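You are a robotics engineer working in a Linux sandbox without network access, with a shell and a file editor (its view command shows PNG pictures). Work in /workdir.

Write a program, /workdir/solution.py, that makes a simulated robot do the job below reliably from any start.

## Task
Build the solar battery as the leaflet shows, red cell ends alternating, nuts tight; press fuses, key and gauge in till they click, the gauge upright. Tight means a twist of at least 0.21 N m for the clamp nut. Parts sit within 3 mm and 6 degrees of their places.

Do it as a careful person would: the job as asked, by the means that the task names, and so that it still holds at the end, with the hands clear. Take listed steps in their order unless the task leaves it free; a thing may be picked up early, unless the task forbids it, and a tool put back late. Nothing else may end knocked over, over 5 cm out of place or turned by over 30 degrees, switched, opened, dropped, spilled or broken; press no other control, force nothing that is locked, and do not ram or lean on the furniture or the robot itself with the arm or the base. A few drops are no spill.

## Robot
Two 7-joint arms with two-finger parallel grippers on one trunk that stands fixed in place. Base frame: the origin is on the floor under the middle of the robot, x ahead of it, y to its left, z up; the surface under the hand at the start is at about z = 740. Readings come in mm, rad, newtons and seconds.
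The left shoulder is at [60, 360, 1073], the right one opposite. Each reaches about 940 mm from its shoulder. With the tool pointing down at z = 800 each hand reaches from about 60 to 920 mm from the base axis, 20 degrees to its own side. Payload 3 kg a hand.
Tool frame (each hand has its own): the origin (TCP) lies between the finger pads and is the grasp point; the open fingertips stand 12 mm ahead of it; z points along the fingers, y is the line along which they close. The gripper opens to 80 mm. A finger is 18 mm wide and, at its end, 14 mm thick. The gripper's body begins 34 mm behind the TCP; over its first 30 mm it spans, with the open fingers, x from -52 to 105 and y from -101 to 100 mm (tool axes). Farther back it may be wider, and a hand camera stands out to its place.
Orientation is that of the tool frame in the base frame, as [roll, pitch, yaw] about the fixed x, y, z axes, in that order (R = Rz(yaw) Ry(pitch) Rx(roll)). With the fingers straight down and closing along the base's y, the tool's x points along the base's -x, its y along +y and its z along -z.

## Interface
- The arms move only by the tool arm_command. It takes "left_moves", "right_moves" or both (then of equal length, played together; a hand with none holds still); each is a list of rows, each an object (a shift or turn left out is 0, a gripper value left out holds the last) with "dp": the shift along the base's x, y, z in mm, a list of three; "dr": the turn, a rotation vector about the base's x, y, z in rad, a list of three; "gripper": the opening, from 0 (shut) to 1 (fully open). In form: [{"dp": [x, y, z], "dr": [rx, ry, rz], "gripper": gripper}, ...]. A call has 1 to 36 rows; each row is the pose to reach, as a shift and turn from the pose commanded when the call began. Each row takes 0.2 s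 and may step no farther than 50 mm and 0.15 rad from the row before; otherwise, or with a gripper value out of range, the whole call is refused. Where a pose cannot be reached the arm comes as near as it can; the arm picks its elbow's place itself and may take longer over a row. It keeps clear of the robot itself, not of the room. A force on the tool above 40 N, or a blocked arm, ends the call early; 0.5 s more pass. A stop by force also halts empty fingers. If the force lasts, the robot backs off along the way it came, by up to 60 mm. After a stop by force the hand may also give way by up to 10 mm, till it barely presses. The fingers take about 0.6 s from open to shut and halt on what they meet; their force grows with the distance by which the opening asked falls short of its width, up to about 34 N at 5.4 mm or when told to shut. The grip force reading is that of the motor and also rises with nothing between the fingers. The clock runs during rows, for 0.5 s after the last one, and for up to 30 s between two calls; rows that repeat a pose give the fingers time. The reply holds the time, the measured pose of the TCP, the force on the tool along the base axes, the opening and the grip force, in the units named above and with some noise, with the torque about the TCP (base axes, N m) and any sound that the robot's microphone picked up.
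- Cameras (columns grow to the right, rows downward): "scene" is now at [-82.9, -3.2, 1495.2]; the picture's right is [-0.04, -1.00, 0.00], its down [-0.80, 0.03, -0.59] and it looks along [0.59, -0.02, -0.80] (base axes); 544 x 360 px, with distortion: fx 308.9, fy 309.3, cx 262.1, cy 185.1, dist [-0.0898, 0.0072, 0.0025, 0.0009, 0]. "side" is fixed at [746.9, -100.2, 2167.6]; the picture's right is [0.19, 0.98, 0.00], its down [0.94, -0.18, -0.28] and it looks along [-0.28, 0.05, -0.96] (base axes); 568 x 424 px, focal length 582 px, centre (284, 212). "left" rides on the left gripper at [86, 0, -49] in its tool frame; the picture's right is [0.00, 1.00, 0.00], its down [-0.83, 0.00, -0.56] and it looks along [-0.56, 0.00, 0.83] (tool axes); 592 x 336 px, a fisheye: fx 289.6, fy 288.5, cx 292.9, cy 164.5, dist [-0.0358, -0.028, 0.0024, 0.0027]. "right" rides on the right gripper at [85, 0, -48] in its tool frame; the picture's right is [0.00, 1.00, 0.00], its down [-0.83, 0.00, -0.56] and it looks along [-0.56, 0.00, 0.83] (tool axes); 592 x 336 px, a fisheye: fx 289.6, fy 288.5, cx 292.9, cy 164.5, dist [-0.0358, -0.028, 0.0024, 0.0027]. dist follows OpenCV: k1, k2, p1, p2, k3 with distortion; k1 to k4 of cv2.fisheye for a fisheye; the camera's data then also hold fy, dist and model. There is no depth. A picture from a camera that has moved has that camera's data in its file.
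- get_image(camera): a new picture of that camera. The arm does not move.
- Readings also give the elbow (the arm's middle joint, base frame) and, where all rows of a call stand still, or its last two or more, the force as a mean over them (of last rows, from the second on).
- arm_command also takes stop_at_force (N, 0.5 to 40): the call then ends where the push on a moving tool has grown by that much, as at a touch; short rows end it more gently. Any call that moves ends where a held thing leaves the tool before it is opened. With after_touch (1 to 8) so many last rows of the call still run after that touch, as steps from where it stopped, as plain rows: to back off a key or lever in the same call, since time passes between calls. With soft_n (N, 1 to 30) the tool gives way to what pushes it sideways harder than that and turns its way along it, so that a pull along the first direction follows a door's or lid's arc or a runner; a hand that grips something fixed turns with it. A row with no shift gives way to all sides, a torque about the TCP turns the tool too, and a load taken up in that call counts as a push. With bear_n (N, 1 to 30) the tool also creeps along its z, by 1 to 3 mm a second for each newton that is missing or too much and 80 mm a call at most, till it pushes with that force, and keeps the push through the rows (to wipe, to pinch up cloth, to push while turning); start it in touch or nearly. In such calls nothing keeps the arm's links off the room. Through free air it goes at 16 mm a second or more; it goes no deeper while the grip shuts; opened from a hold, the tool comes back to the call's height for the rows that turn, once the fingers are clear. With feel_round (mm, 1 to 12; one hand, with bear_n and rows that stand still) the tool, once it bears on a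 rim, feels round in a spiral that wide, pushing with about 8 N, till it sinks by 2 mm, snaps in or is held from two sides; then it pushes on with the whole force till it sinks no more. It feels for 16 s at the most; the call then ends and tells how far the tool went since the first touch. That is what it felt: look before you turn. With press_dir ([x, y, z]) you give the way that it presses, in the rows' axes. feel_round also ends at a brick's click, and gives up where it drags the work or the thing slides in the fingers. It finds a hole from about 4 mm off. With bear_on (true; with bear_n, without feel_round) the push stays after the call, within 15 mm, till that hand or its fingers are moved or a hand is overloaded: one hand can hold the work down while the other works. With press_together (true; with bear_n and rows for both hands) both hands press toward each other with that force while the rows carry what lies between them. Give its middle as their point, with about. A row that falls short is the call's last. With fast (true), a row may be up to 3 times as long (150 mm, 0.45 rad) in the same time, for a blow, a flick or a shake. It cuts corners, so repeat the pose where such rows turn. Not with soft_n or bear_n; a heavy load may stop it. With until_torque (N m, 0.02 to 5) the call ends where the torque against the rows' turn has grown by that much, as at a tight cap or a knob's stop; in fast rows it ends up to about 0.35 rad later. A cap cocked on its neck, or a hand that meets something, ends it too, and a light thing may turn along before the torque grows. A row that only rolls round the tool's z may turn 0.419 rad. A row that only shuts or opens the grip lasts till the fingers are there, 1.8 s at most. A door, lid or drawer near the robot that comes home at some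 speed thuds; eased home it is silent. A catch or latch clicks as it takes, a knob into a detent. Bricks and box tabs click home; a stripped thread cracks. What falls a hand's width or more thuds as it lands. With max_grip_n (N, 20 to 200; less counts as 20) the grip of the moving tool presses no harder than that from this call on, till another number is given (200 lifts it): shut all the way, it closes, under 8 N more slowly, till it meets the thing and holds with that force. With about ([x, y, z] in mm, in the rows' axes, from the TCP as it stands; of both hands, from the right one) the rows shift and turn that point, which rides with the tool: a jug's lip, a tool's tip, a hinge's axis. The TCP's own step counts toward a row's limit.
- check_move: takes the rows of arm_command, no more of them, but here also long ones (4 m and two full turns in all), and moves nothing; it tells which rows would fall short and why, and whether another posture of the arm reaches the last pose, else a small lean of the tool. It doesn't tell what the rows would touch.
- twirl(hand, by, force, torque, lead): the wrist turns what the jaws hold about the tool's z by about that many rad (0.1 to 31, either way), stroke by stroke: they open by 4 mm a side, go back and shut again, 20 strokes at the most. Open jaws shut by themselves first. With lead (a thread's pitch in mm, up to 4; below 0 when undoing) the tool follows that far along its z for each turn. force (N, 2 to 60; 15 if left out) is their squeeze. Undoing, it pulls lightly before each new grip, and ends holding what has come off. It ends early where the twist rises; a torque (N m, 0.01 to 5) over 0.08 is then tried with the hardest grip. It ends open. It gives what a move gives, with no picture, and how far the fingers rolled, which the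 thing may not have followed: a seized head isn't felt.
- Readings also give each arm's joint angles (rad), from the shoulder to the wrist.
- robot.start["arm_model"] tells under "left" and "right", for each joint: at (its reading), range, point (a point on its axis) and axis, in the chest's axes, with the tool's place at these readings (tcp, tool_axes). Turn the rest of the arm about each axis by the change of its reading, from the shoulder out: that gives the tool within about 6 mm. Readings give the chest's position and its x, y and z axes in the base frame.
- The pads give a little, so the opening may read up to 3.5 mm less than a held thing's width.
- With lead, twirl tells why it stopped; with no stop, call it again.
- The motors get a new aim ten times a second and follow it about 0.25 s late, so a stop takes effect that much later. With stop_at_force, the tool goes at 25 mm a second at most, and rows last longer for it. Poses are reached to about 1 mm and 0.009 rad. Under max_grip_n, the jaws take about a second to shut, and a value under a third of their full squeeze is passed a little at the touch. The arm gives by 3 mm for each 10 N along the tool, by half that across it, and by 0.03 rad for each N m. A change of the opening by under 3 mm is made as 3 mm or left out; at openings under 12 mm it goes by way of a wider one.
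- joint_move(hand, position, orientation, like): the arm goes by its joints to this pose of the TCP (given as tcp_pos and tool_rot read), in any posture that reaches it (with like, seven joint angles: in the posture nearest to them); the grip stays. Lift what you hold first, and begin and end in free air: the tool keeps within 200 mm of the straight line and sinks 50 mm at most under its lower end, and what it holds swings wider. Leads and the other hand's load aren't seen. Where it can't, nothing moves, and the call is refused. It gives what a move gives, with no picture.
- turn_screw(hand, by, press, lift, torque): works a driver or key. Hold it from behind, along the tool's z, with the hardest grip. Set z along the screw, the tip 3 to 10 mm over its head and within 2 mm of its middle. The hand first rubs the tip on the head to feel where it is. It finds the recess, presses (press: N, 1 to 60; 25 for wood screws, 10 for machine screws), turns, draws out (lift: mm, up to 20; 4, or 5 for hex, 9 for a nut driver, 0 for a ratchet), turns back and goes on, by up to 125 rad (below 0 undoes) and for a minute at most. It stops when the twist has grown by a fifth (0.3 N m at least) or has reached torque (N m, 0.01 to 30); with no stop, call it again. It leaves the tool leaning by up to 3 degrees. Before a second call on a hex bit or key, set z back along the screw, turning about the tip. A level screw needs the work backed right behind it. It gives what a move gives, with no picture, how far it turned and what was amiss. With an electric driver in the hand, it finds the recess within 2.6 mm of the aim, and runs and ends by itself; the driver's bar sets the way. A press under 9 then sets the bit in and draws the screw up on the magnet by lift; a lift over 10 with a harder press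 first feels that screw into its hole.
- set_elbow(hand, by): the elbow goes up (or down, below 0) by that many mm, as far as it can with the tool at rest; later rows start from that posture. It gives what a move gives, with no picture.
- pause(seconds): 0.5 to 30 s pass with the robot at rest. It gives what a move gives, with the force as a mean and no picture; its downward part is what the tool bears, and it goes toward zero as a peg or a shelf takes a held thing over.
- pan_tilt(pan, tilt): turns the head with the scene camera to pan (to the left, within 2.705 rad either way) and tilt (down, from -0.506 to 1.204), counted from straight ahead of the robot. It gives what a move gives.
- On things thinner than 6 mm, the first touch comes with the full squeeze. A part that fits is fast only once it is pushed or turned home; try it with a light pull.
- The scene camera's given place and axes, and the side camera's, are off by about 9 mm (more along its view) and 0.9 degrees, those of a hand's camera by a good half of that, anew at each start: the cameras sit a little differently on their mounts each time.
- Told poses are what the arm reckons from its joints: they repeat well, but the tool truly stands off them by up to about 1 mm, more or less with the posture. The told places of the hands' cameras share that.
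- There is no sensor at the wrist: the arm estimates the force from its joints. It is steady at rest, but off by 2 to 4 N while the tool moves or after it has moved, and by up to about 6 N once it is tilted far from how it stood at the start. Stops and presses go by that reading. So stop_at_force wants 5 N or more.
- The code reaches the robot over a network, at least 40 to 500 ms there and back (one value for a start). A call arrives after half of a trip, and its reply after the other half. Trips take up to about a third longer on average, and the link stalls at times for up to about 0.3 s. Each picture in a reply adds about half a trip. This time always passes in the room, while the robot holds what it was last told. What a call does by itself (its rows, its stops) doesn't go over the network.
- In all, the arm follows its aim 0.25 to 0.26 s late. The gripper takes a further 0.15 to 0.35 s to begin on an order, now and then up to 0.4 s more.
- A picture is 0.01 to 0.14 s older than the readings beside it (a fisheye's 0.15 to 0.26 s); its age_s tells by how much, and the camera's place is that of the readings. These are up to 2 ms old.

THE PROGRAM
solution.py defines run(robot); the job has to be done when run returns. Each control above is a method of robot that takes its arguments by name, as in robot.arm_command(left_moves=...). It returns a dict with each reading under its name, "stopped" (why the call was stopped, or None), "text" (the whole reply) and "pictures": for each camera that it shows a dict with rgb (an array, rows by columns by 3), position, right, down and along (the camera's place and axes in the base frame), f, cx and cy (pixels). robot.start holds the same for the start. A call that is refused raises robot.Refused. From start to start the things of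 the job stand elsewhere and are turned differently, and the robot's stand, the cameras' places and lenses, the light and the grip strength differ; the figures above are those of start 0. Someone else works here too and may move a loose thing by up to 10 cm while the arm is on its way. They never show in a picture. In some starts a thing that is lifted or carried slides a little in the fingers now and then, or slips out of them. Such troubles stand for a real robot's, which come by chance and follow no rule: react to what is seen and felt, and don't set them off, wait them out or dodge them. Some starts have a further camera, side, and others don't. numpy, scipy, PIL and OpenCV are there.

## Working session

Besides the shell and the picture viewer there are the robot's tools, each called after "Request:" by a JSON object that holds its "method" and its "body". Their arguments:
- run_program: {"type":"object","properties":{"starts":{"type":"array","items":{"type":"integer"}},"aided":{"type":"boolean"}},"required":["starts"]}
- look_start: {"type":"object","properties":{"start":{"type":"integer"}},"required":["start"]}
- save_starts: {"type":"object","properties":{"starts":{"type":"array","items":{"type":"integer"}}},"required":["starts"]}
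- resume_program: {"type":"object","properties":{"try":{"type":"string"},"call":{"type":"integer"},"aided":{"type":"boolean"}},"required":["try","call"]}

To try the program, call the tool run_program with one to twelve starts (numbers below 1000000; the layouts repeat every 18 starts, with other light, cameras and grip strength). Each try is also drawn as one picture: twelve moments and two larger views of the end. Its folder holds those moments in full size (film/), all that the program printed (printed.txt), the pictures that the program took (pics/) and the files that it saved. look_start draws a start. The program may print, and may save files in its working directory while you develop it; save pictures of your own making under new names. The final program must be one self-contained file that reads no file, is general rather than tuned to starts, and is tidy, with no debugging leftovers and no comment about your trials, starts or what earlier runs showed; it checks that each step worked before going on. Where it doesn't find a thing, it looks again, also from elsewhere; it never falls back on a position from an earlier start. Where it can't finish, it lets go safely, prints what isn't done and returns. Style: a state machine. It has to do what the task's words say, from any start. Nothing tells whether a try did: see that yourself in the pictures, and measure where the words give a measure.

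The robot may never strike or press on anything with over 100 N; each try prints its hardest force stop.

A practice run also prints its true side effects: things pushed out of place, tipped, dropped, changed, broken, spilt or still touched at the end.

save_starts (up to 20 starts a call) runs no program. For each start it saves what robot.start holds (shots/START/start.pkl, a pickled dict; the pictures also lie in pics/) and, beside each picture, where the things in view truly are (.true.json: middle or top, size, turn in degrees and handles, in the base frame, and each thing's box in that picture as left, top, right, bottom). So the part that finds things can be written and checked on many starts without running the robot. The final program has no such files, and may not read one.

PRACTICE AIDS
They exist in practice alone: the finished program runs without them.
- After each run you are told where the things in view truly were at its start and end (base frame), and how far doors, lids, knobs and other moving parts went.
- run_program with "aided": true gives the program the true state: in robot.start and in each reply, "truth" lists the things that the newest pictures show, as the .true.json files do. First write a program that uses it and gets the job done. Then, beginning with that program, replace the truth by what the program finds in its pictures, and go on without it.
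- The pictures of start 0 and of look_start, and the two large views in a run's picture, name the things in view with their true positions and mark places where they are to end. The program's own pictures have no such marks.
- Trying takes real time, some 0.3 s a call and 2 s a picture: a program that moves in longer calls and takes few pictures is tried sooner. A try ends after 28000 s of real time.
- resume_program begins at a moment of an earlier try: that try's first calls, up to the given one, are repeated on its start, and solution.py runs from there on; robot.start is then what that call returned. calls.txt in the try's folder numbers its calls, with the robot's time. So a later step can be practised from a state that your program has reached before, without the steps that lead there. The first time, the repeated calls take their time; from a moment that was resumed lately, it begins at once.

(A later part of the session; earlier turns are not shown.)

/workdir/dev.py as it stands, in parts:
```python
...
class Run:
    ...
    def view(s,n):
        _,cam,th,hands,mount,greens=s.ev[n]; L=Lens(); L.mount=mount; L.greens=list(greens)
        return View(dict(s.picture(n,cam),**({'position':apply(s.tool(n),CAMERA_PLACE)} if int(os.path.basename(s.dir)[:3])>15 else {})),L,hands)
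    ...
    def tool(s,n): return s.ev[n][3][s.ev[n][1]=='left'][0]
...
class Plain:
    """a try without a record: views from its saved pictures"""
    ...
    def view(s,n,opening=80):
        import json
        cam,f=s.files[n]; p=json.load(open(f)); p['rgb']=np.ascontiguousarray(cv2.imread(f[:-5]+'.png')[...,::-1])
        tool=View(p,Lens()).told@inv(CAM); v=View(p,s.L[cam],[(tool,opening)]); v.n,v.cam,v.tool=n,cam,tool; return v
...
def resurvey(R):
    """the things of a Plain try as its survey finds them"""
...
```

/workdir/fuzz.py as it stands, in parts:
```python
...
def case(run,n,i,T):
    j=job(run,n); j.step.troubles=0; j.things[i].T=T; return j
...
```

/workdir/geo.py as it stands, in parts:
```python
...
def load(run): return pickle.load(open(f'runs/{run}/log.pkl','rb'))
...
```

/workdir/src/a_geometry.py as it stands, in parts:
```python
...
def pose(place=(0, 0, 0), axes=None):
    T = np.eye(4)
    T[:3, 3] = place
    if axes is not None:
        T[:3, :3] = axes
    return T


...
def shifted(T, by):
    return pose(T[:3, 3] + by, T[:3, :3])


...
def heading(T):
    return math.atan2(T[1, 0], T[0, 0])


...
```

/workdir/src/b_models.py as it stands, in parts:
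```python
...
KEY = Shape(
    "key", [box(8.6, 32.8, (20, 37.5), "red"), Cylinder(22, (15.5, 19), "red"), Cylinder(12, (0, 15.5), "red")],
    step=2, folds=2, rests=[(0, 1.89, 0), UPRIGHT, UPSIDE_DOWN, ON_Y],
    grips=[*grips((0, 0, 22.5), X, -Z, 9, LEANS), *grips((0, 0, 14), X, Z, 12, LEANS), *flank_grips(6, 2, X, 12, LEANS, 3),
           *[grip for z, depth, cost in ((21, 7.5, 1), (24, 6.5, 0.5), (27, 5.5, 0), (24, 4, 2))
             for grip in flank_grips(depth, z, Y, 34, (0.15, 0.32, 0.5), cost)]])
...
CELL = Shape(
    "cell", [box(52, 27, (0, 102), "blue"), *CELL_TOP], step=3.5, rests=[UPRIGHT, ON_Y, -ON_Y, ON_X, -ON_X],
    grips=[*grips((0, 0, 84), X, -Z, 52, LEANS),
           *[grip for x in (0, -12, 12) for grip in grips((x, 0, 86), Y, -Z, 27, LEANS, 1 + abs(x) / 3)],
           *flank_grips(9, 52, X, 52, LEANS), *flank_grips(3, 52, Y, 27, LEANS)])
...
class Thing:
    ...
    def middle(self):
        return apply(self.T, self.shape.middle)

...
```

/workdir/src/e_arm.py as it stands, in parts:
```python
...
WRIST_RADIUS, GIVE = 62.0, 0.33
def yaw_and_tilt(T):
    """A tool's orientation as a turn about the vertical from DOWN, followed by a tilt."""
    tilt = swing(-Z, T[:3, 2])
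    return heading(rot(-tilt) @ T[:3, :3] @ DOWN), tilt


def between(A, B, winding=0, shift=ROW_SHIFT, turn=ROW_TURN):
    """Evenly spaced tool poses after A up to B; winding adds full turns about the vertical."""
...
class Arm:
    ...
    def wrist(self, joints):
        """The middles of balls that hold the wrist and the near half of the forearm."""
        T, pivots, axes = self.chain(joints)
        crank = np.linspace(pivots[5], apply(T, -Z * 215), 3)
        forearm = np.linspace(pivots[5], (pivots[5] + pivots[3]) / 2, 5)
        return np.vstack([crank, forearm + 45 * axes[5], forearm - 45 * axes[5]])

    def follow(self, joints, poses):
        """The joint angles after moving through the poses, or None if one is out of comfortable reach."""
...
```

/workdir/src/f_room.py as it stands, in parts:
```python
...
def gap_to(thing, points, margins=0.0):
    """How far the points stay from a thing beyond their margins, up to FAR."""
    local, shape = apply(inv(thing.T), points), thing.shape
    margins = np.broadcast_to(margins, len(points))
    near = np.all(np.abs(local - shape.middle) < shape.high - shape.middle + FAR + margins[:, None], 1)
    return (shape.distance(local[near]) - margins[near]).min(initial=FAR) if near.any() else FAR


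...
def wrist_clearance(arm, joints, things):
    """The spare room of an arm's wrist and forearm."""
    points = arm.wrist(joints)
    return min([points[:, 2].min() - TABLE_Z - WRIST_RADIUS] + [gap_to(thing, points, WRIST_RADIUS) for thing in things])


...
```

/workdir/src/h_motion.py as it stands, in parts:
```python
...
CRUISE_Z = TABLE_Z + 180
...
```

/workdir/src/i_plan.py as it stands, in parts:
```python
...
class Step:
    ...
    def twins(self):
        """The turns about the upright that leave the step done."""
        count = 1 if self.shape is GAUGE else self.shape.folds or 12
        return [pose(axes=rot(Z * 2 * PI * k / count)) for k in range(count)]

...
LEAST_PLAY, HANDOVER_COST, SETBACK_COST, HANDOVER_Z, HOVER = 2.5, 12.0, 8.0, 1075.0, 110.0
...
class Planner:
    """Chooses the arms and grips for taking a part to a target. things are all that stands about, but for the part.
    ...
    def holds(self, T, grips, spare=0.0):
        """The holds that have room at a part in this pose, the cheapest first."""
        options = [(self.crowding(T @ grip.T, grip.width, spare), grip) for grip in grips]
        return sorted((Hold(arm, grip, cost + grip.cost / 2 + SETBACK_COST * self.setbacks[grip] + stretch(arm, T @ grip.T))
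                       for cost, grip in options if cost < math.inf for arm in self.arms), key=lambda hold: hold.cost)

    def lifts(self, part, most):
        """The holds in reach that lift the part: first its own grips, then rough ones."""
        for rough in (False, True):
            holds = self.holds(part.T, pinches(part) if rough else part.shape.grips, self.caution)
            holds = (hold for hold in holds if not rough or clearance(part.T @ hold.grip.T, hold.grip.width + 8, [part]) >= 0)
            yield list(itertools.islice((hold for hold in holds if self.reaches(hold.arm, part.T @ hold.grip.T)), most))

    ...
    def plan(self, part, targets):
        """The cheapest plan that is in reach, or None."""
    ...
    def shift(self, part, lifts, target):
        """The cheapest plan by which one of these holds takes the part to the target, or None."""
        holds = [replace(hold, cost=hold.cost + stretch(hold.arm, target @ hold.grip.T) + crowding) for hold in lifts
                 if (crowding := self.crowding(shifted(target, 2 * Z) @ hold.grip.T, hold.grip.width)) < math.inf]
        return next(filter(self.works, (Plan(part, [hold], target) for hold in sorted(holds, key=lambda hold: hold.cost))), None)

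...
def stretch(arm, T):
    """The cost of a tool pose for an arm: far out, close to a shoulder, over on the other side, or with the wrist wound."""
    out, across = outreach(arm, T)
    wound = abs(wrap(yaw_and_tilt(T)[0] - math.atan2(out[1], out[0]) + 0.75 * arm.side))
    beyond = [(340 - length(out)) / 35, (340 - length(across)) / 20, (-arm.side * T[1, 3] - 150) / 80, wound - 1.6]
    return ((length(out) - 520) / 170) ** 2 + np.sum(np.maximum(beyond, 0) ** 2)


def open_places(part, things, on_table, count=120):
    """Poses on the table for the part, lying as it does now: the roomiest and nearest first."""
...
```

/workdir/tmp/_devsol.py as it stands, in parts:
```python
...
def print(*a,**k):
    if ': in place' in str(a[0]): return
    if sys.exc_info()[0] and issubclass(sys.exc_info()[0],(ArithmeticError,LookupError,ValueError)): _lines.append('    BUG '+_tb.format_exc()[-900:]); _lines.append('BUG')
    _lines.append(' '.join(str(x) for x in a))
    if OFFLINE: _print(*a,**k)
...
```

```bash
cd /workdir && cat mksnap.py; cat fuzz.py; cat dev.py | head -120; ls runs/038_start142 runs/038_start125; tail -30 runs/038_start142/calls.txt | cut -c1-220
```

```text
"""snapshot for a try without a record: mk(RUN, start, call, done steps, moved={name:(x,y,yaw)})"""
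from dev import *
import dev; dev.note=lambda *a:None
def mk(run,k,call,done,moved={}):
    R=Plain(run); j=resurvey(R); start=pickle.load(open(f'shots/{k}/start.pkl','rb')); start.pop('pictures')
    for s in j.steps[:done]:
        s.part=next(t for t in j.things if t.shape is s.shape and not t.fitted); s.part.T=j.case.T@s.place; s.part.fitted=True
    for name,(x,y,yaw) in moved.items():
        t=next(t for t in j.things if t.shape.name==name and not t.fitted); t.T=pose([x,y,TABLE_Z],rot(Z*np.radians(yaw)))
    for t in [t for t in j.things if t.shape is j.steps[done].shape and not t.fitted][:1]: j.things.remove(t)
    j.step=j.steps[done]; j.discover([R.view(n) for n in R.ns[-6:]])
    print([(t.shape.name,t.middle.round(),round(t.quality,2)) for t in j.things if t.shape in (j.step.shape,LEAFLET,CASE) and not t.fitted],j.missing())
    class Rb: pass
    Rb.start=start; arms=[Arm(Rb,'right'),Arm(Rb,'left')]
    snap=dict(n=call,start=start,things=[(t.shape.name,t.T,t.fitted) for t in j.things],steps=[(j.things.index(s.part) if s.part else None,0) for s in j.steps],lost=[],on_table=np.packbits(j.on_table),
        arms=[dict(mount=R.L[a.name].mount,greens=list(R.L[a.name].greens),ready=a.ready) for a in arms])
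    pickle.dump(dict(log=[('start',{},start)],snaps={call:snap},n0=0,events=[]),open(R.dir+'/rec.pkl','wb'))
"""fuzz.py SEED SECONDS [moved|fallen]: random disturbance of the next part at snapshots; ideal execution of the plans. rows -> tmp/fuzz_SEED.pkl; fuzz.case(run,snap,T) rebuilds one"""
import sys,types,pickle,glob,time
mod=types.ModuleType('solution'); sys.modules['solution']=mod; G=mod.__dict__
src=''.join(open(f).read() for f in sorted(glob.glob('/workdir/src/*.py')))+open('/workdir/devrun.py').read()
exec(compile(src,'devsol','exec'),G); G['OFFLINE']=True; globals().update({k:v for k,v in G.items() if not k.startswith('__')})
RUNS=[f'023_start{k}' for k in range(66,78)]+['025_start79','025_start80','025_start83','018_start60','018_start63','018_start64']
_c={}
def snaps(run):
    if run not in _c: _c[run]=pickle.load(open(f'/workdir/runs/{run}/rec.pkl','rb'))['snaps']
    return _c[run]
def job(run,n):
    s=snaps(run)[n]
    class Rb: start=s['start']; Refused=KeyError; n=0; snaps={}; events=[]
    j=Job(Rb); restore(j,s); j.step=next((s for s in j.steps if not s.part),None); return j
def case(run,n,i,T):
    j=job(run,n); j.step.troubles=0; j.things[i].T=T; return j
def plan_of(j,caution=0): return next_plan(j.arms,j.things,j.step,j.case,j.on_table,caution)
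def chain(j,show=None):
    out=[]
    for _ in range(7):
        p=plan_of(j)
        if not p: return out+['NONE']
        g=p.holds[0].grip; other='*' if p.part.shape is not j.step.shape else ''
        if show: show(p)
        if j.at_place(p.part.shape,p.target): return out+['fit']
        out.append(other+('drag' if p.dragged else 'rough' if g.rough else 'own')); p.part.T=p.target
    return out+['LOOP']
def on(j,t):
    c=np.rint((apply(t.T,t.shape.hull)[:,:2]-[CHART_X[0],CHART_Y[0]])/CHART_STEP).T
    return ndimage.map_coordinates(j.on_table.reshape(len(CHART_X),-1),c,order=0).mean()>0.9
if __name__=='__main__':
    seed,secs,kind=int(sys.argv[1]),float(sys.argv[2]),sys.argv[3]; rng=np.random.default_rng(seed); t0=time.time(); rows=[]
    while time.time()-t0<secs:
        run=RUNS[rng.integers(len(RUNS))]; n=int(rng.choice(list(snaps(run)))); j=job(run,n)
        if not j.step or j.lost or j.step.troubles: continue
        c=[i for i,t in enumerate(j.things) if t.shape is j.step.shape and not t.fitted]
        if not c or (kind=='moved' and j.step.shape is INSULATOR): continue
        i=int(rng.choice(c)); t=j.things[i]; a=rng.uniform(0,2*PI); d=rng.uniform(30,100) if kind=='moved' else rng.uniform(0,70 if j.step.shape is not INSULATOR else 130)
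        at=(j.case.middle+np.array([rng.uniform(-130,130),rng.uniform(-170,170),0]) if 'case' in sys.argv else t.middle)+d*np.array([np.cos(a),np.sin(a),0])
        axes=rot(Z*rng.uniform(-0.5,0.5))@t.T[:3,:3] if kind=='moved' else rot(Z*rng.uniform(-PI,PI))@t.shape.rests[rng.integers(len(t.shape.rests))]
        t.T=T=resting(t.shape,axes,at,TABLE_Z)
        gap=min(things_gap(t,o) for o in j.things if o is not t)
        if gap<1 or not on(j,t) or (gap>8 and 'tight' in sys.argv): continue
        j.things=[o for k,o in enumerate(j.things) if k==i or k not in c or o.shape is not t.shape] if False else j.things
        for k in c:
            if k!=i: j.things[k].fitted=True
        t1=time.process_time()
        try: r=chain(j)
        except Exception as e: r=['EXC '+repr(e)[:60]]
        rows.append((run,n,i,T,t.shape.name,r,time.process_time()-t1,gap)); pickle.dump(rows,open(f'tmp/fuzz_{seed}.pkl','wb'))
import glob,pickle,sys,time
_src=''.join(open(f).read() for f in sorted(glob.glob('/workdir/src/*.py')))
open('/workdir/tmp/_all.py','w').write(_src)
exec(compile(_src,'/workdir/tmp/_all.py','exec'))
from geo import mosaic,lab,grid
np.set_printoptions(precision=2,suppress=True,linewidth=170)
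def draw(view,things,scale=2,others=(),crop=None,flip=True):
    im=cv2.resize(np.clip(view.image,0,255).astype(np.uint8),None,fx=scale,fy=scale,interpolation=cv2.INTER_CUBIC)
    allp=[]
    for t in things:
        P=apply(t.T,t.shape.contours(apply(inv(t.T),view.eye))[0])
        P=P[view.sees(P+0.5*unit(view.eye-P),[o for o in list(things)+list(others) if o is not t])]
        uv=(view.project(P)+0.5)*scale-0.5; allp.append(uv)
        for u,v in uv: cv2.circle(im,(int(round(u*4)),int(round(v*4))),3,(255,0,255),-1,cv2.LINE_AA,2)
    if crop is not None:
        c=((view.project(np.array(crop[0],float))+0.5)*scale).astype(int); r=crop[1]
        im=cv2.getRectSubPix(im,(2*r,2*r),(float(c[0]),float(c[1])))
    return np.ascontiguousarray(im[::-1,::-1]) if flip and view.fisheye else im
PAL=np.array([(0,90,0),(255,0,0),(255,130,0),(255,255,0),(160,255,60),(0,80,255),(190,140,100),(90,0,110),(128,128,128),(255,255,255),(0,255,255),(0,255,255)])
def classes(view):
    c=view.colours[:10]; return (PAL[c.argmax(0)]*(c.max(0)[...,None]/255)).astype(np.uint8)
def tool_of(reply,name):
    return pose(reply[name+'_tcp_pos'],Rotation.from_euler('xyz',reply[name+'_tool_rot']).as_matrix()),reply[name+'_grip_width']
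def load_views(run):
    """-> start, lenses, list of (camera, View, call no)"""
    L=pickle.load(open(f'runs/{run}/rec.pkl','rb'))
    lenses={k:Lens() for k in ('left','right','scene','side')}; hands={}; out=[]
    for n,(name,kw,r) in enumerate(L):
        for a in ('left','right'):
            if a+'_tcp_pos' in r: hands[a]=tool_of(r,a)
        for cam,p in (r.get('pictures') or {}).items():
            out.append((cam,View(p,lenses[cam],list(hands.values())),n))
    return L[0][2],lenses,out
def truth(k):
    seen={}
    for f in glob.glob(f'shots/{k}/pics/*.true.json'):
        for t in __import__('json').load(open(f))['things']: seen[(t['name'],tuple(t['centre']))]=t
    return list(seen.values())
import os
SURVEYS={k:f'006_start{k}' for k in (0,1,2)}|{k:f'008_start{k}' for k in (3,4,5,6,8,11,14,16)}
def survey(k):
    s,lenses,V=load_views(SURVEYS[k]); f=f'tmp/cal{k}.pkl'
    if not os.path.exists(f):
        d={}
        for cam in ('right','left'):
            case=calibrate_on_case(lenses[cam],[v for c,v,n in V if c==cam and n>0][-7:]); d[cam]=(lenses[cam].mount,case.T)
        pickle.dump(d,open(f,'wb'))
    d=pickle.load(open(f,'rb'))
    for cam in d: lenses[cam].mount=d[cam][0]
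    views=[v for c,v,n in V if c in d and n>0]
    T=d['right'][1].copy(); T[2,3]=TABLE_Z
    return s,V,views,Thing(CASE,fit(CASE,T,views,STANDING,reaches=(3,2,1.5)))
ALL=[FULL_RACK,CASE,BLOCK,RACK,LEAFLET,KEY,GAUGE,INSULATOR,CELL,LINK,PRESSURE_PLATE,NUT,*FUSES.values(),*TERMINALS.values()]
BYNAME={s.name:s for s in ALL}
def saved(k): return [Thing(BYNAME[n],T,quality=q) for n,T,q in pickle.load(open(f'tmp/things{k}.pkl','rb'))]
class Run:
    """a recorded try: view(n) and the things as the program believed them at that call"""
    def __init__(s,name):
        s.dir=glob.glob(f'/workdir/runs/{name}*')[0]; d=pickle.load(open(s.dir+'/rec.pkl','rb')); s.log=d['log']; s.n0=d['n0']; s.snaps=d['snaps']; s.ev={e[0]:e for e in d['events']}
        s.pics={}
        for f in glob.glob(s.dir+'/pics/*.json'):
            if 'true' not in f: s.pics.setdefault(tuple(__import__('json').load(open(f))['position']),[]).append(f[:-5]+'.png')
    def picture(s,n,cam):
        p=dict(s.log[n-s.n0][2]['pictures'][cam]); fs=s.pics[tuple(p['position'])]
        f=[f for f in fs if os.path.basename(f) in (f'{n:03d}_{cam}.png',f'{n-s.n0:03d}_{cam}.png')] or fs
        p['rgb']=np.ascontiguousarray(cv2.imread(f[0])[...,::-1]); return p
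    def view(s,n):
        _,cam,th,hands,mount,greens=s.ev[n]; L=Lens(); L.mount=mount; L.greens=list(greens)
        return View(dict(s.picture(n,cam),**({'position':apply(s.tool(n),CAMERA_PLACE)} if int(os.path.basename(s.dir)[:3])>15 else {})),L,hands)
    def things(s,n): return [Thing(BYNAME[k],T) for k,T in s.ev[n][2] if k in BYNAME]
    def tool(s,n): return s.ev[n][3][s.ev[n][1]=='left'][0]
CAM=pose(CAMERA_PLACE,np.array([[0,1,0],[-math.cos(CAMERA_PITCH),0,-math.sin(CAMERA_PITCH)],CAMERA_AXIS]).T)
class Plain:
    """a try without a record: views from its saved pictures"""
    def __init__(s,name):
        import json
        s.dir=glob.glob(f'/workdir/runs/{name}*')[0]; s.L={'left':Lens(),'right':Lens()}; s.files={}
        for f in glob.glob(s.dir+'/pics/*t.json'):
            n,cam=os.path.basename(f)[:-5].split('_')
            if cam in s.L and int(n): s.files[int(n)]=(cam,f)
        s.ns=sorted(s.files)
    def view(s,n,opening=80):
        import json
        cam,f=s.files[n]; p=json.load(open(f)); p['rgb']=np.ascontiguousarray(cv2.imread(f[:-5]+'.png')[...,::-1])
        tool=View(p,Lens()).told@inv(CAM); v=View(p,s.L[cam],[(tool,opening)]); v.n,v.cam,v.tool=n,cam,tool; return v
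    def calibrate(s):
        first=next(k for k,n in enumerate(s.ns) if s.files[n][0]=='left')
        left=list(itertools.takewhile(lambda n:s.files[n][0]=='left',s.ns[first:first+10]))
        s.own={'right':[s.view(n) for n in s.ns[:first]],'left':[s.view(n) for n in left]}
        s.cases={c:calibrate_on_case(s.L[c],s.own[c][-7:]) for c in s.own}
        T=s.cases['left'].copy(); T[2,3]=TABLE_Z; s.views=s.own['right']+s.own['left']
        s.case=Thing(CASE,fit(CASE,T,s.views,STANDING,reaches=(3,2,1.5)))
def resurvey(R):
    """the things of a Plain try as its survey finds them"""
    f=f'tmp/sv_{os.path.basename(R.dir)}.pkl'
    R.calibrate()
    j=Job.__new__(Job); j.steps=leaflet_steps(); j.step=j.steps[0]; j.lost=[]; j.arms=[]; j.case=R.case
    if os.path.exists(f):
        th,j.on_table=pickle.load(open(f,'rb')); j.things=[Thing(BYNAME[k],T) for k,T in th]; j.case=j.things[0]; return j
    chart=Chart(R.views,[R.case,find_leaflet(R.views,R.case)])
    chart.find([PRESSURE_PLATE, FULL_RACK, BLOCK] + [CELL] * 4)
    chart.find([LINK] * 3 + [GAUGE, KEY, NUT, NUT, *FUSES.values()])
    chart.find(list(TERMINALS.values()))
    j.things,j.on_table=chart.things,chart.on_table&~chart.clutter()
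    for thing in list(j.things):
        if thing.shape is FULL_RACK:
            thing.shape = RACK; j.things += [Thing(INSULATOR, thing.T @ pose([0, y, RACK_FLOOR])) for y in RACK_Y]
    j.discover(R.views)
    pickle.dump(([(t.shape.name,t.T) for t in j.things],j.on_table),open(f,'wb')); return j
runs/038_start125:
calls.txt
film
film.png
pics
printed.txt
solution.py

runs/038_start142:
calls.txt
film
film.png
pics
printed.txt
solution.py
708 1398.1 s arm_command
709 1398.4 s get_image
710 1400.0 s arm_command
711 1402.2 s arm_command
712 1404.8 s arm_command
713 1406.6 s arm_command
714 1406.9 s get_image
715 1408.8 s arm_command
716 1409.1 s get_image
717 1424.3 s arm_command
718 1424.6 s get_image
719 1426.3 s arm_command
720 1426.5 s get_image
721 1428.1 s arm_command
722 1430.7 s arm_command
723 1431.0 s get_image
724 1433.2 s arm_command
725 1433.5 s get_image
726 1435.8 s arm_command
727 1438.2 s arm_command
728 1438.5 s get_image
729 1440.1 s arm_command
730 1442.1 s arm_command
731 1444.8 s arm_command
732 1446.4 s arm_command
733 1446.7 s get_image
734 1448.7 s arm_command
735 1449.0 s get_image
736 1450.5 s arm_command
737 1453.5 s arm_command
```

```bash
cd /workdir && export OMP_NUM_THREADS=1 OPENBLAS_NUM_THREADS=1; cat > t69.py <<'E'
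from mksnap import *
R=Plain('038_start142'); j=resurvey(R); start=pickle.load(open('shots/142/start.pkl','rb'))
class Rb: pass
Rb.start=start; arms=[Arm(Rb,'right'),Arm(Rb,'left')]
print([(t.shape.name,t.middle.round().tolist()) for t in j.things])
print('case',j.case.T[:3,3].round(),np.degrees(heading(j.case.T)))
for s in j.steps[:11]:
    s.part=next(t for t in j.things if t.shape is s.shape and not t.fitted); s.part.T=j.case.T@s.place; s.part.fitted=True
j.step=j.steps[11]; t=next(t for t in j.things if t.shape is CELL and not t.fitted)
print(t.T[:3,3].round())
P=Planner(arms,[x for x in j.things if x is not t],Counter())
for tw in j.step.twins():
    target=j.case.T@j.step.place@tw
    print('target',target[:3,3].round())
    for h in P.holds(target,CELL.grips):
        T=target@h.grip.T; arm=h.arm
        rise = max(HOVER, CRUISE_Z + 30 - T[2, 3])
        course=arm.course(*arm.ready, shifted(T, Z * rise))
        joints = arm.follow(course[1], [shifted(T, Z * rise / 2), T]) if course else None
        wc=None
        if joints is not None:
            pts=arm.wrist(joints); wc=(round(wrist_clearance(arm,joints,P.things),1), round(min(gap_to(x,pts[:-3],WRIST_RADIUS) for x in P.things),1))
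        print(arm.name,round(h.cost,1),T[:3,2].round(2),round(np.degrees(yaw_and_tilt(T)[0])),'stretch',round(stretch(arm,T),1),bool(course),joints is not None,wc)
E
python3 t69.py
```

```text
[('case', [633.0, 50.0, 820.0]), ('leaflet', [909.0, 131.0, 871.0]), ('pressure plate', [464.0, 317.0, 746.0]), ('wooden block', [701.0, -226.0, 751.0]), ('rack', [564.0, 304.0, 750.0]), ('cell', [662.0, 461.0, 798.0]), ('cell', [858.0, 449.0, 799.0]), ('cell', [675.0, 238.0, 798.0]), ('nut', [685.0, -408.0, 748.0]), ('nut', [508.0, -345.0, 748.0]), ('blue fuse', [574.0, -131.0, 744.0]), ('link', [496.0, -222.0, 749.0]), ('link', [588.0, -321.0, 749.0]), ('yellow fuse', [425.0, -168.0, 744.0]), ('link', [511.0, -418.0, 749.0]), ('red fuse', [765.0, -21.0, 744.0]), ('gauge', [495.0, -61.0, 753.0]), ('key', [797.0, -389.0, 750.0]), ('black terminal', [636.0, -147.0, 761.0]), ('red terminal', [762.0, -145.0, 761.0]), ('insulating plate', [560.0, 259.0, 782.0]), ('insulating plate', [564.0, 304.0, 782.0]), ('insulating plate', [567.0, 349.0, 782.0]), ('cell', [692.0, 313.0, 798.0])]
case [671.  50. 739.] 0.02639366384854456
[692. 313. 740.]
target [671. -16. 747.]
right 1.3 [-0. -0. -1.] 90 stretch 1.1 True True (20.0, 20.0)
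right 1.8 [-0.   -0.15 -0.99] 90 stretch 1.3 True True (20.0, 20.0)
right 1.9 [-0.    0.15 -0.99] 90 stretch 1.0 True True (20.0, 20.0)
right 2.9 [-0.   -0.3  -0.96] 90 stretch 1.6 True True (20.0, 20.0)
left 3.1 [-0. -0. -1.] 90 stretch 3.0 False False None
left 3.1 [-0.   -0.15 -0.99] 90 stretch 2.7 False False None
left 3.7 [-0.   -0.3  -0.96] 90 stretch 2.4 False False None
left 4.2 [-0.    0.15 -0.99] 90 stretch 3.3 False False None
right 8.1 [-0.   -0.44 -0.9 ] 90 stretch 1.8 True True (20.0, 20.0)
left 8.5 [-0.   -0.44 -0.9 ] 90 stretch 2.2 False False None
```

View /workdir/runs/038_start142/film.png

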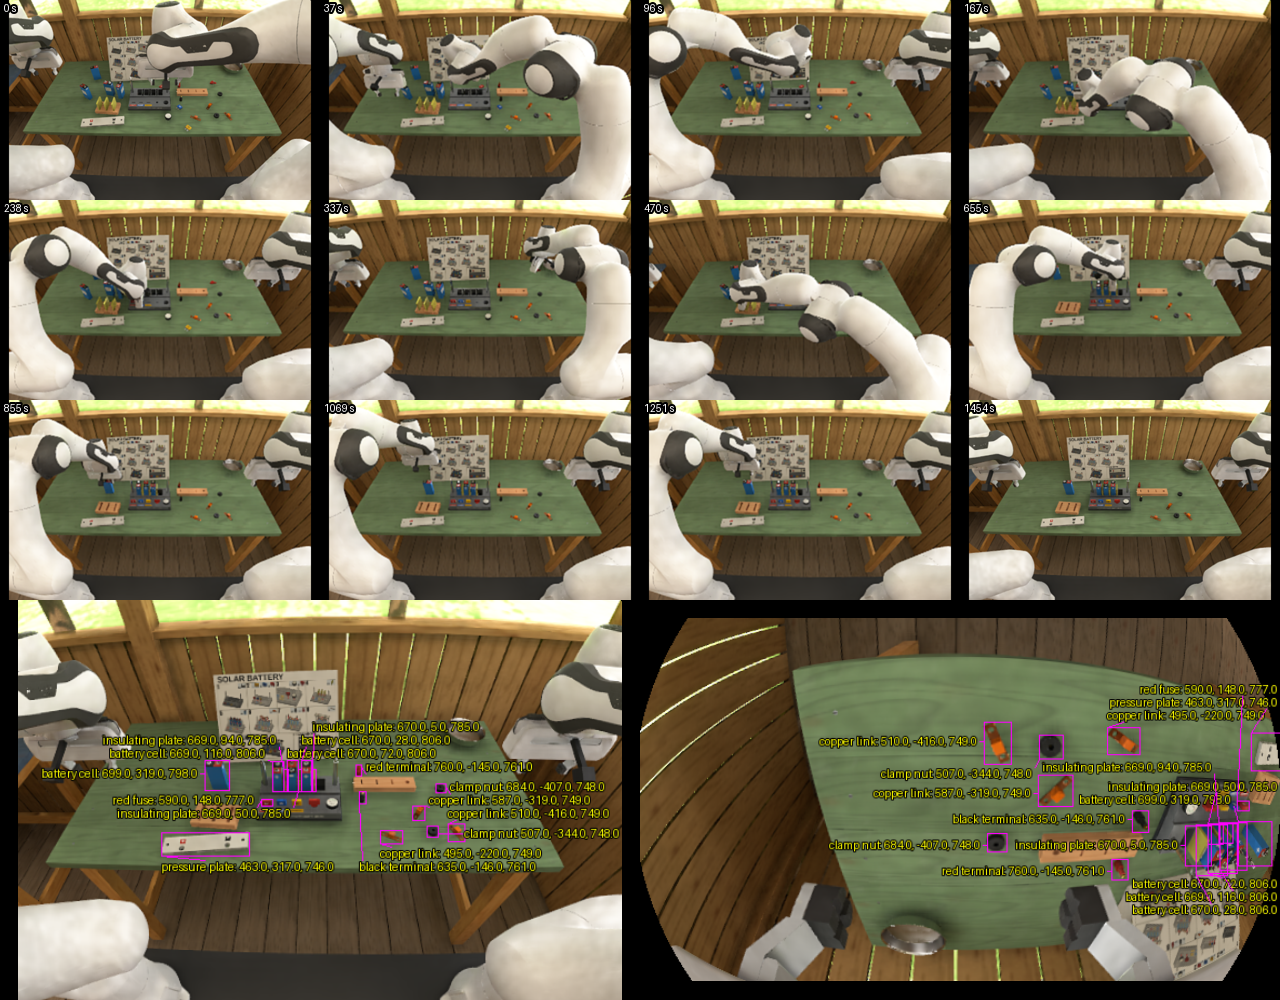

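```bash
cd /workdir && export OMP_NUM_THREADS=1 OPENBLAS_NUM_THREADS=1; cat >> t69.py <<'E'
L=arms[1]; print('ready',L.ready[0].round(2),L.ready[1][:3,3],'limits',L.limits.round(2).tolist())
h=[h for h in P.holds(target,CELL.grips) if h.arm is L][0]; T=target@h.grip.T; B=shifted(T,Z*max(HOVER, CRUISE_Z + 30 - T[2, 3]))
for w in (0,-1,1):
    q=L.ready[0]
    for k,g in enumerate(between(L.ready[1],B,w,150,0.5)):
        q2=L.follow(q,[g]); print(w,k,g[:3,3].round(),round(np.degrees(yaw_and_tilt(g)[0])),None if q2 is None else q2.round(2))
        if q2 is None: break
        q=q2
t.T=pose([700,320,740],t.T[:3,:3]); print(np.degrees(heading(t.T)))
targets=[j.case.T@j.step.place@tw for tw in j.step.twins()]
pl=open_places(t,P.things,j.on_table)
for k,T in enumerate(pl):
    th=Thing(CELL,T); ok=P.plan(th,targets); lifts=next(P.lifts(t,16)); s=P.shift(t,lifts,T)
    print(k,T[:3,3].round(),round(np.degrees(heading(T))),'wanted' if ok else '-', s and s.holds[0].arm.name)
E
python3 t69.py | tail -140
```

```text
left 8.5 [-0.   -0.44 -0.9 ] 90 stretch 2.2 False False None
ready [-0.23 -0.47  0.22  2.52  0.11  1.08 -0.09] [ 460.  360. 1075.] limits [[-2.86, 2.86], [-1.73, 1.73], [-2.86, 2.86], [0.1, 3.04], [-2.86, 2.86], [-0.58, 3.12], [-3.65, 2.08]]
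0 0 [ 513.  266. 1045.] 23 [-0.26 -0.25  0.45  2.39  0.13  0.98  0.5 ]
0 1 [ 566.  172. 1014.] 45 [-0.28  0.05  0.64  2.18 -0.04  0.93  1.17]
0 2 [619.  78. 984.] 68 [-0.14  0.4   0.67  1.86 -0.29  0.98  1.83]
0 3 [671. -16. 953.] 90 None
-1 0 [ 481.  322. 1063.] -27 [-0.13 -0.37  0.2   2.48  0.09  1.03 -0.45]
-1 1 [ 502.  285. 1051.] -54 [-0.03 -0.28  0.19  2.42  0.06  0.99 -0.82]
-1 2 [ 523.  247. 1039.] -81 [ 0.05 -0.17  0.19  2.35  0.04  0.96 -1.21]
-1 3 [ 545.  210. 1026.] -108 [ 0.11 -0.07  0.19  2.27  0.02  0.94 -1.6 ]
-1 4 [ 566.  172. 1014.] -135 [ 0.15  0.04  0.21  2.18 -0.01  0.92 -1.99]
-1 5 [ 587.  134. 1002.] -162 [ 0.17  0.15  0.25  2.07 -0.04  0.92 -2.39]
-1 6 [608.  97. 990.] 171 [ 0.17  0.27  0.29  1.95 -0.09  0.94 -2.79]
-1 7 [629.  59. 978.] 144 [ 0.17  0.4   0.35  1.81 -0.15  0.96 -3.18]
-1 8 [650.  22. 966.] 117 None
1 0 [ 473.  336. 1067.] 28 [-0.3  -0.43  0.34  2.5   0.16  1.05  0.41]
1 1 [ 486.  313. 1060.] 56 [-0.38 -0.39  0.46  2.47  0.2   1.03  0.93]
1 2 [ 500.  289. 1052.] 84 [-0.45 -0.34  0.58  2.43  0.23  1.01  1.45]
1 3 [ 513.  266. 1045.] 113 None
-103.45001391741663
0 [700. 320. 740.] -90 - left
1 [700. 320. 740.] -135 - left
2 [700. 320. 740.] -45 - left
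3 [680. 300. 740.] -180 - left
4 [680. 300. 740.] 0 - left
5 [700. 320. 740.] 135 - left
6 [700. 320. 740.] 45 - left
7 [700. 320. 740.] 90 - left
8 [720. 360. 740.] -180 - left
9 [720. 360. 740.] 0 - left
10 [680. 400. 740.] -90 - left
11 [680. 400. 740.] -135 - left
12 [680. 400. 740.] -45 - left
13 [680. 400. 740.] 135 - left
14 [680. 400. 740.] 45 - left
15 [680. 420. 740.] -180 - left
16 [680. 420. 740.] 0 - left
17 [680. 400. 740.] 90 - left
18 [620. 440. 740.] -45 - left
19 [600. 440. 740.] -180 - left
20 [640. 460. 740.] -90 - left
21 [740. 440. 740.] -90 - left
22 [640. 460. 740.] -135 - left
23 [600. 440. 740.] 0 - left
24 [560. 460. 740.] -90 - left
25 [620. 440. 740.] 135 - left
26 [740. 440. 740.] -135 - left
27 [560. 460. 740.] -135 - left
28 [740. 440. 740.] -45 - left
29 [740. 440. 740.] 135 - left
30 [640. 460. 740.] 45 - left
31 [680. 480. 740.] -45 - left
32 [560. 480. 740.] -45 - left
33 [740. 440. 740.] 45 - left
34 [740. 460. 740.] -180 - left
35 [560. 460. 740.] 45 - left
36 [640. 460. 740.] 90 - left
37 [740. 460. 740.] 0 - left
38 [700. 500. 740.] -90 - left
39 [740. 440. 740.] 90 - left
40 [680. 480. 740.] 135 - left
41 [560. 460. 740.] 90 - left
42 [ 580. -220.  740.] -90 wanted left
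43 [560. 480. 740.] 135 - left
44 [700. 500. 740.] -135 - left
45 [640. 500. 740.] -180 - left
46 [ 580. -220.  740.] -135 wanted left
47 [600. 520. 740.] -90 - left
48 [560. 500. 740.] -180 - left
49 [640. 500. 740.] 0 - left
50 [600. 520. 740.] -135 - left
51 [560. 500. 740.] 0 - left
52 [ 600. -220.  740.] -45 - left
53 [620. 520. 740.] -45 - left
54 [520. 520. 740.] -90 - left
55 [ 600. -220.  740.] -180 wanted left
56 [520. 520. 740.] -135 - left
57 [ 600. -220.  740.] 0 wanted left
58 [700. 500. 740.] 45 - left
59 [ 600. -220.  740.] 135 wanted left
60 [620. 520. 740.] 135 - left
61 [ 580. -220.  740.] 45 wanted left
62 [500. 520. 740.] -45 - left
63 [740. 520. 740.] -45 - left
64 [600. 520. 740.] 45 - left
65 [700. 500. 740.] 90 - left
66 [ 580. -220.  740.] 90 wanted left
67 [480. 520. 740.] -180 - left
68 [660. 560. 740.] -90 - left
69 [500. 520. 740.] 135 - left
70 [700. 540. 740.] -180 - left
71 [600. 520. 740.] 90 - left
72 [520. 520. 740.] 45 - left
73 [480. 520. 740.] 0 - left
74 [660. 560. 740.] -135 - left
75 [740. 520. 740.] 135 - left
76 [700. 540. 740.] 0 - left
77 [560. 560. 740.] -45 - left
78 [600. 560. 740.] -180 - left
79 [680. 560. 740.] -45 - left
80 [520. 520. 740.] 90 - left
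81 [740. 560. 740.] -90 - left
82 [600. 560. 740.] 0 - left
83 [560. 580. 740.] -90 - left
84 [740. 560. 740.] -135 - left
85 [560. 580. 740.] -135 - left
86 [560. 560. 740.] 135 - left
87 [680. 560. 740.] 135 - left
88 [660. 560. 740.] 45 - left
89 [ 460. -140.  740.] -90 wanted left
90 [480. 580. 740.] -90 - left
91 [480. 580. 740.] -135 - left
92 [520. 580. 740.] -180 - left
93 [660. 560. 740.] 90 - left
94 [620. 600. 740.] -45 - left
95 [520. 580. 740.] 0 - left
96 [740. 560. 740.] 45 - left
97 [560. 580. 740.] 45 - left
98 [660. 600. 740.] -180 - left
99 [620. 620. 740.] -90 - left
100 [500. 600. 740.] -45 - left
101 [620. 620. 740.] -135 - left
102 [660. 600. 740.] 0 - left
103 [740. 560. 740.] 90 - left
104 [620. 600. 740.] 135 - left
105 [560. 580. 740.] 90 - left
106 [700. 620. 740.] -90 - left
107 [460.  20. 740.] -90 wanted left
108 [740. 600. 740.] -45 - left
109 [480. 580. 740.] 45 - left
110 [700. 620. 740.] -135 - left
111 [740. 600. 740.] -180 - left
112 [500. 600. 740.] 135 - left
113 [ 460. -140.  740.] 90 wanted left
114 [740. 600. 740.] 0 - left
115 [480. 580. 740.] 90 - left
116 [740. 600. 740.] 135 - left
117 [520. 640. 740.] -90 - left
118 [460. 100. 740.] -90 wanted left
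119 [520. 640. 740.] -135 - left
```

```bash
cd /workdir; ls runs/038_start125/pics | grep -v true | grep png | sed -n 50,110p | tr '\n' ' '; echo; sed -n 150,215p runs/038_start125/calls.txt | tr '\n' ';' | cut -c1-2500; python3 - <<'E'
import pickle,glob,numpy as np
for k in (16,34,124,142,17,125):
    try:
        s=pickle.load(open(f'shots/{k}/start.pkl','rb')); print(k,s['left_joint angles'],s['right_joint angles'])
    except Exception as e: print(k,e)
E
```

```text
140_left.png 146_left.png 148_left.png 152_left.png 154_left.png 159_left.png 161_right.png 163_right.png 166_right.png 171_right.png 174_right.png 176_right.png 185_right.png 188_right.png 194_left.png 197_left.png 200_left.png 202_left.png 209_right.png 211_right.png 213_right.png 216_right.png 218_right.png 220_right.png 222_right.png 224_right.png 226_right.png 228_left.png 231_left.png 233_left.png 236_left.png 238_left.png 240_left.png 245_right.png 248_right.png 253_right.png 255_right.png 257_right.png 259_right.png 261_right.png 263_right.png 265_right.png 268_left.png 270_left.png 272_left.png 275_left.png 277_left.png 279_left.png 283_right.png 285_right.png 287_right.png 289_right.png 291_right.png 293_right.png 295_right.png 298_right.png 300_right.png 302_left.png 304_left.png 306_left.png 309_left.png 
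150 303.1 s arm_command;151 304.4 s arm_command;152 306.3 s arm_command;153 307.5 s arm_command;154 309.7 s arm_command;155 310.1 s get_image;156 312.0 s arm_command;157 312.3 s get_image;158 317.3 s arm_command;159 318.5 s arm_command;160 320.4 s joint_move;161 325.6 s arm_command;162 328.0 s arm_command;163 328.2 s get_image;164 329.8 s arm_command;165 330.1 s get_image;166 331.6 s arm_command;167 334.2 s arm_command;168 334.5 s get_image;169 336.5 s arm_command;170 336.8 s get_image;171 339.0 s arm_command;172 341.5 s arm_command;173 343.5 s arm_command;174 348.7 s arm_command;175 351.9 s arm_command;176 352.1 s get_image;177 355.5 s arm_command;178 355.9 s get_image;179 359.2 s arm_command;180 359.4 s get_image;181 367.1 s arm_command;182 367.3 s get_image;183 369.5 s arm_command;184 369.8 s get_image;185 371.9 s arm_command;186 372.2 s get_image;187 374.8 s arm_command;188 375.1 s get_image;189 377.2 s arm_command;190 377.4 s get_image;191 379.6 s arm_command;192 379.9 s get_image;193 385.9 s arm_command;194 386.2 s get_image;195 388.3 s arm_command;196 388.6 s get_image;197 390.7 s arm_command;198 391.0 s get_image;199 394.1 s arm_command;200 396.6 s arm_command;201 396.9 s get_image;202 399.0 s arm_command;203 399.3 s get_image;204 401.5 s arm_command;205 401.8 s get_image;206 408.8 s arm_command;207 414.8 s arm_command;208 419.0 s arm_command;209 419.3 s get_image;210 424.9 s arm_command;211 429.1 s arm_command;212 429.3 s get_image;213 430.7 s arm_command;214 432.4 s joint_move;215 435.6 s arm_command;
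16 [-0.365, -0.346, 0.038, 2.368, 0.014, 1.119, -0.335] [0.51, 0.26, 0.086, 1.721, -0.024, 1.162, 0.602]
34 [Errno 2] No such file or directory: 'shots/34/start.pkl'
124 [Errno 2] No such file or directory: 'shots/124/start.pkl'
142 [-0.365, -0.344, 0.04, 2.367, 0.012, 1.119, -0.333] [0.653, -0.222, 0.096, 2.257, 0.024, 1.107, 0.737]
17 [-0.344, -0.283, 0.038, 2.365, 0.012, 1.059, -0.314] [0.63, -0.209, 0.099, 2.367, 0.024, 0.983, 0.716]
125 [-0.157, -0.499, -0.054, 2.501, -0.03, 1.14, -0.194] [0.574, 0.236, 0.086, 1.703, -0.021, 1.203, 0.665]
```

View /workdir/runs/038_start125/film.png

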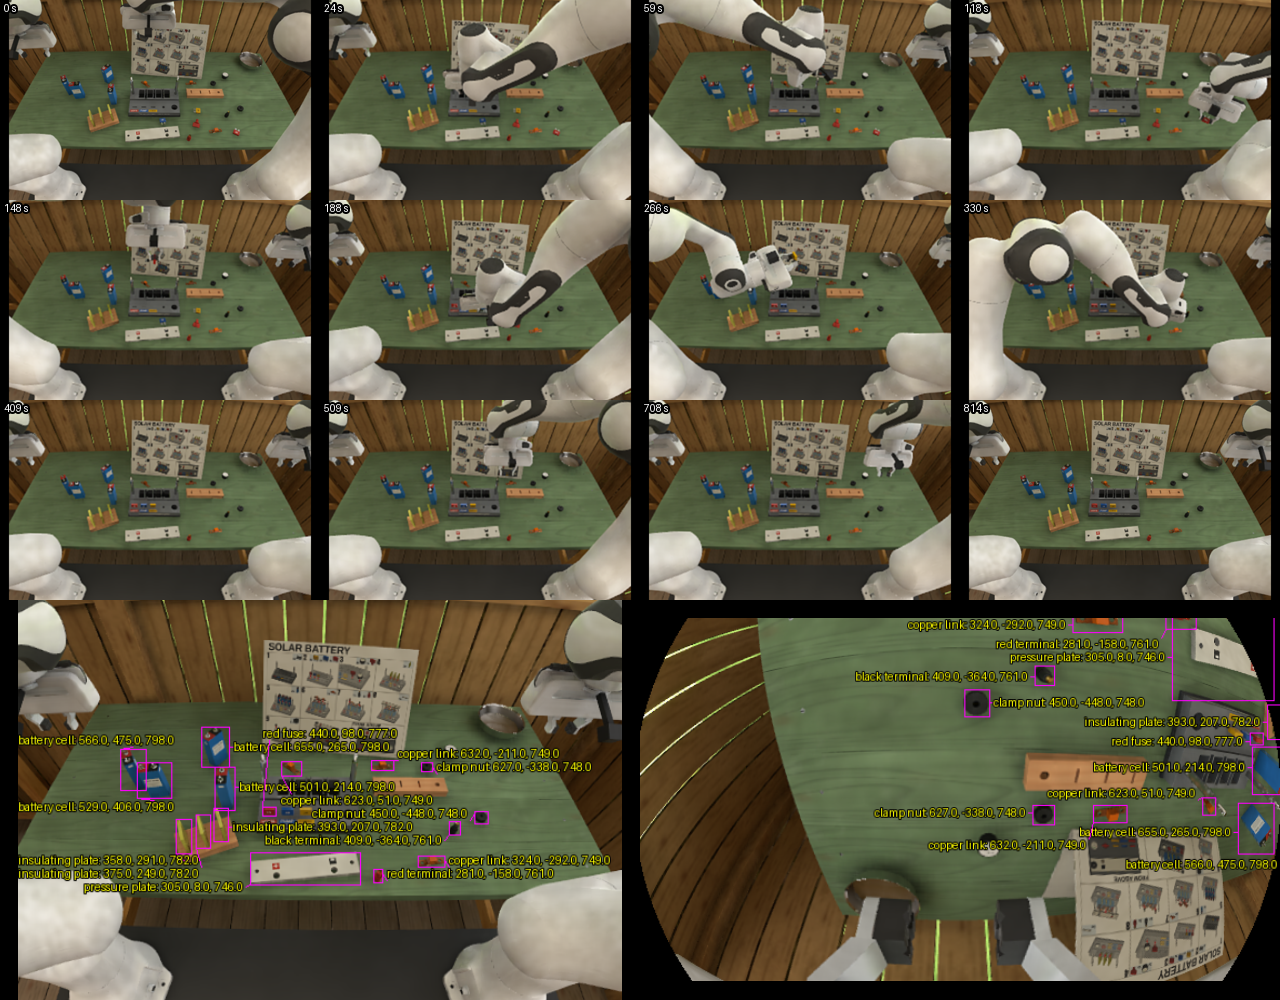

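```bash
cd /workdir && export OMP_NUM_THREADS=1 OPENBLAS_NUM_THREADS=1; cat > t70.py <<'E'
from mksnap import *
R=Plain('038_start125'); j=resurvey(R)
k=next(t for t in j.things if t.shape is KEY); print('key',k.T[:3,3].round(),k.middle.round(),k.T[:3,2].round(2))
ims=[]
for n in [n for n in R.ns if 138<=n<=190]:
    v=R.view(n); print(n,v.cam,v.tool[:3,3].round(),v.tool[:3,2].round(2),round(np.degrees(yaw_and_tilt(v.tool)[0])))
    ims.append(lab(np.ascontiguousarray(np.clip(v.image,0,255).astype(np.uint8)[::-1,::-1]),f'{n} {v.cam}'))
import inspect; print(inspect.signature(mosaic))
rows=[np.hstack(ims[i:i+3]+[0*ims[0]]*(3-len(ims[i:i+3]))) for i in range(0,9,3)]
cv2.imwrite('tmp/a.png',np.vstack(rows)[...,::-1])
E
python3 t70.py; sed -n 140,176p runs/038_start125/calls.txt | tr '\n' ';'
```

```text
key [ 379. -210.  756.] [ 362. -204.  750.] [-0.91  0.28 -0.31]
138 left [441.  53. 788.] [-0.01  0.01 -1.  ] -90
140 left [440.  53. 862.] [-0.01  0.01 -1.  ] -90
146 left [ 440. -212.  864.] [-0.02 -0.15 -0.99] -97
148 left [ 440. -211.  793.] [-0.02 -0.14 -0.99] -97
152 left [ 440. -212.  755.] [-0.02 -0.15 -0.99] -97
154 left [ 440. -212.  755.] [-0.02 -0.14 -0.99] -97
159 left [ 427.   11. 1075.] [ 0.36 -0.92  0.15] -69
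161 right [ 431.    1. 1183.] [ 0. -0. -1.] 21
163 right [ 430.   -1. 1134.] [-0.01  0.02 -1.  ] 22
166 right [ 431.   -0. 1093.] [-0.02  0.01 -1.  ] 21
171 right [ 431.   -0. 1093.] [-0.02  0.01 -1.  ] 21
174 right [440.   7. 870.] [-0.01  0.01 -1.  ] 90
176 right [441.   6. 818.] [-0.01  0.01 -1.  ] 90
185 right [441.   7. 789.] [-0.01  0.01 -1.  ] 90
188 right [441.   6. 860.] [-0.01  0.01 -1.  ] 90
(ims, n, out='tmp/a.png')
140 280.5 s arm_command;141 282.2 s arm_command;142 282.5 s get_image;143 288.6 s arm_command;144 292.0 s arm_command;145 292.4 s get_image;146 294.2 s arm_command;147 294.6 s get_image;148 296.0 s arm_command;149 298.0 s arm_command;150 303.1 s arm_command;151 304.4 s arm_command;152 306.3 s arm_command;153 307.5 s arm_command;154 309.7 s arm_command;155 310.1 s get_image;156 312.0 s arm_command;157 312.3 s get_image;158 317.3 s arm_command;159 318.5 s arm_command;160 320.4 s joint_move;161 325.6 s arm_command;162 328.0 s arm_command;163 328.2 s get_image;164 329.8 s arm_command;165 330.1 s get_image;166 331.6 s arm_command;167 334.2 s arm_command;168 334.5 s get_image;169 336.5 s arm_command;170 336.8 s get_image;171 339.0 s arm_command;172 341.5 s arm_command;173 343.5 s arm_command;174 348.7 s arm_command;175 351.9 s arm_command;176 352.1 s get_image;
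```

```bash
cd /workdir && export OMP_NUM_THREADS=1 OPENBLAS_NUM_THREADS=1; sed -i 's/138<=n<=190/194<=n<=220/' t70.py; python3 t70.py
```

```text
key [ 379. -210.  756.] [ 362. -204.  750.] [-0.91  0.28 -0.31]
194 left [ 355. -203.  866.] [-0.  0. -1.] 164
197 left [ 356. -203.  794.] [ 0. -0. -1.] 164
200 left [ 355. -202.  756.] [ 0.01 -0.   -1.  ] 164
202 left [ 355. -202.  756.] [ 0.01 -0.   -1.  ] 164
209 right [ 355. -149.  948.] [-0.1   0.1  -0.99] -46
211 right [ 347. -197.  949.] [-0.13 -0.07 -0.99] 29
213 right [ 391. -216.  949.] [ 0.03 -0.15 -0.99] 103
216 right [ 331. -406.  954.] [-0.38  0.21 -0.9 ] -29
218 right [ 491. -405.  954.] [-0.38  0.21 -0.9 ] -29
220 right [ 661. -406.  954.] [-0.38  0.21 -0.9 ] -29
(ims, n, out='tmp/a.png')
```

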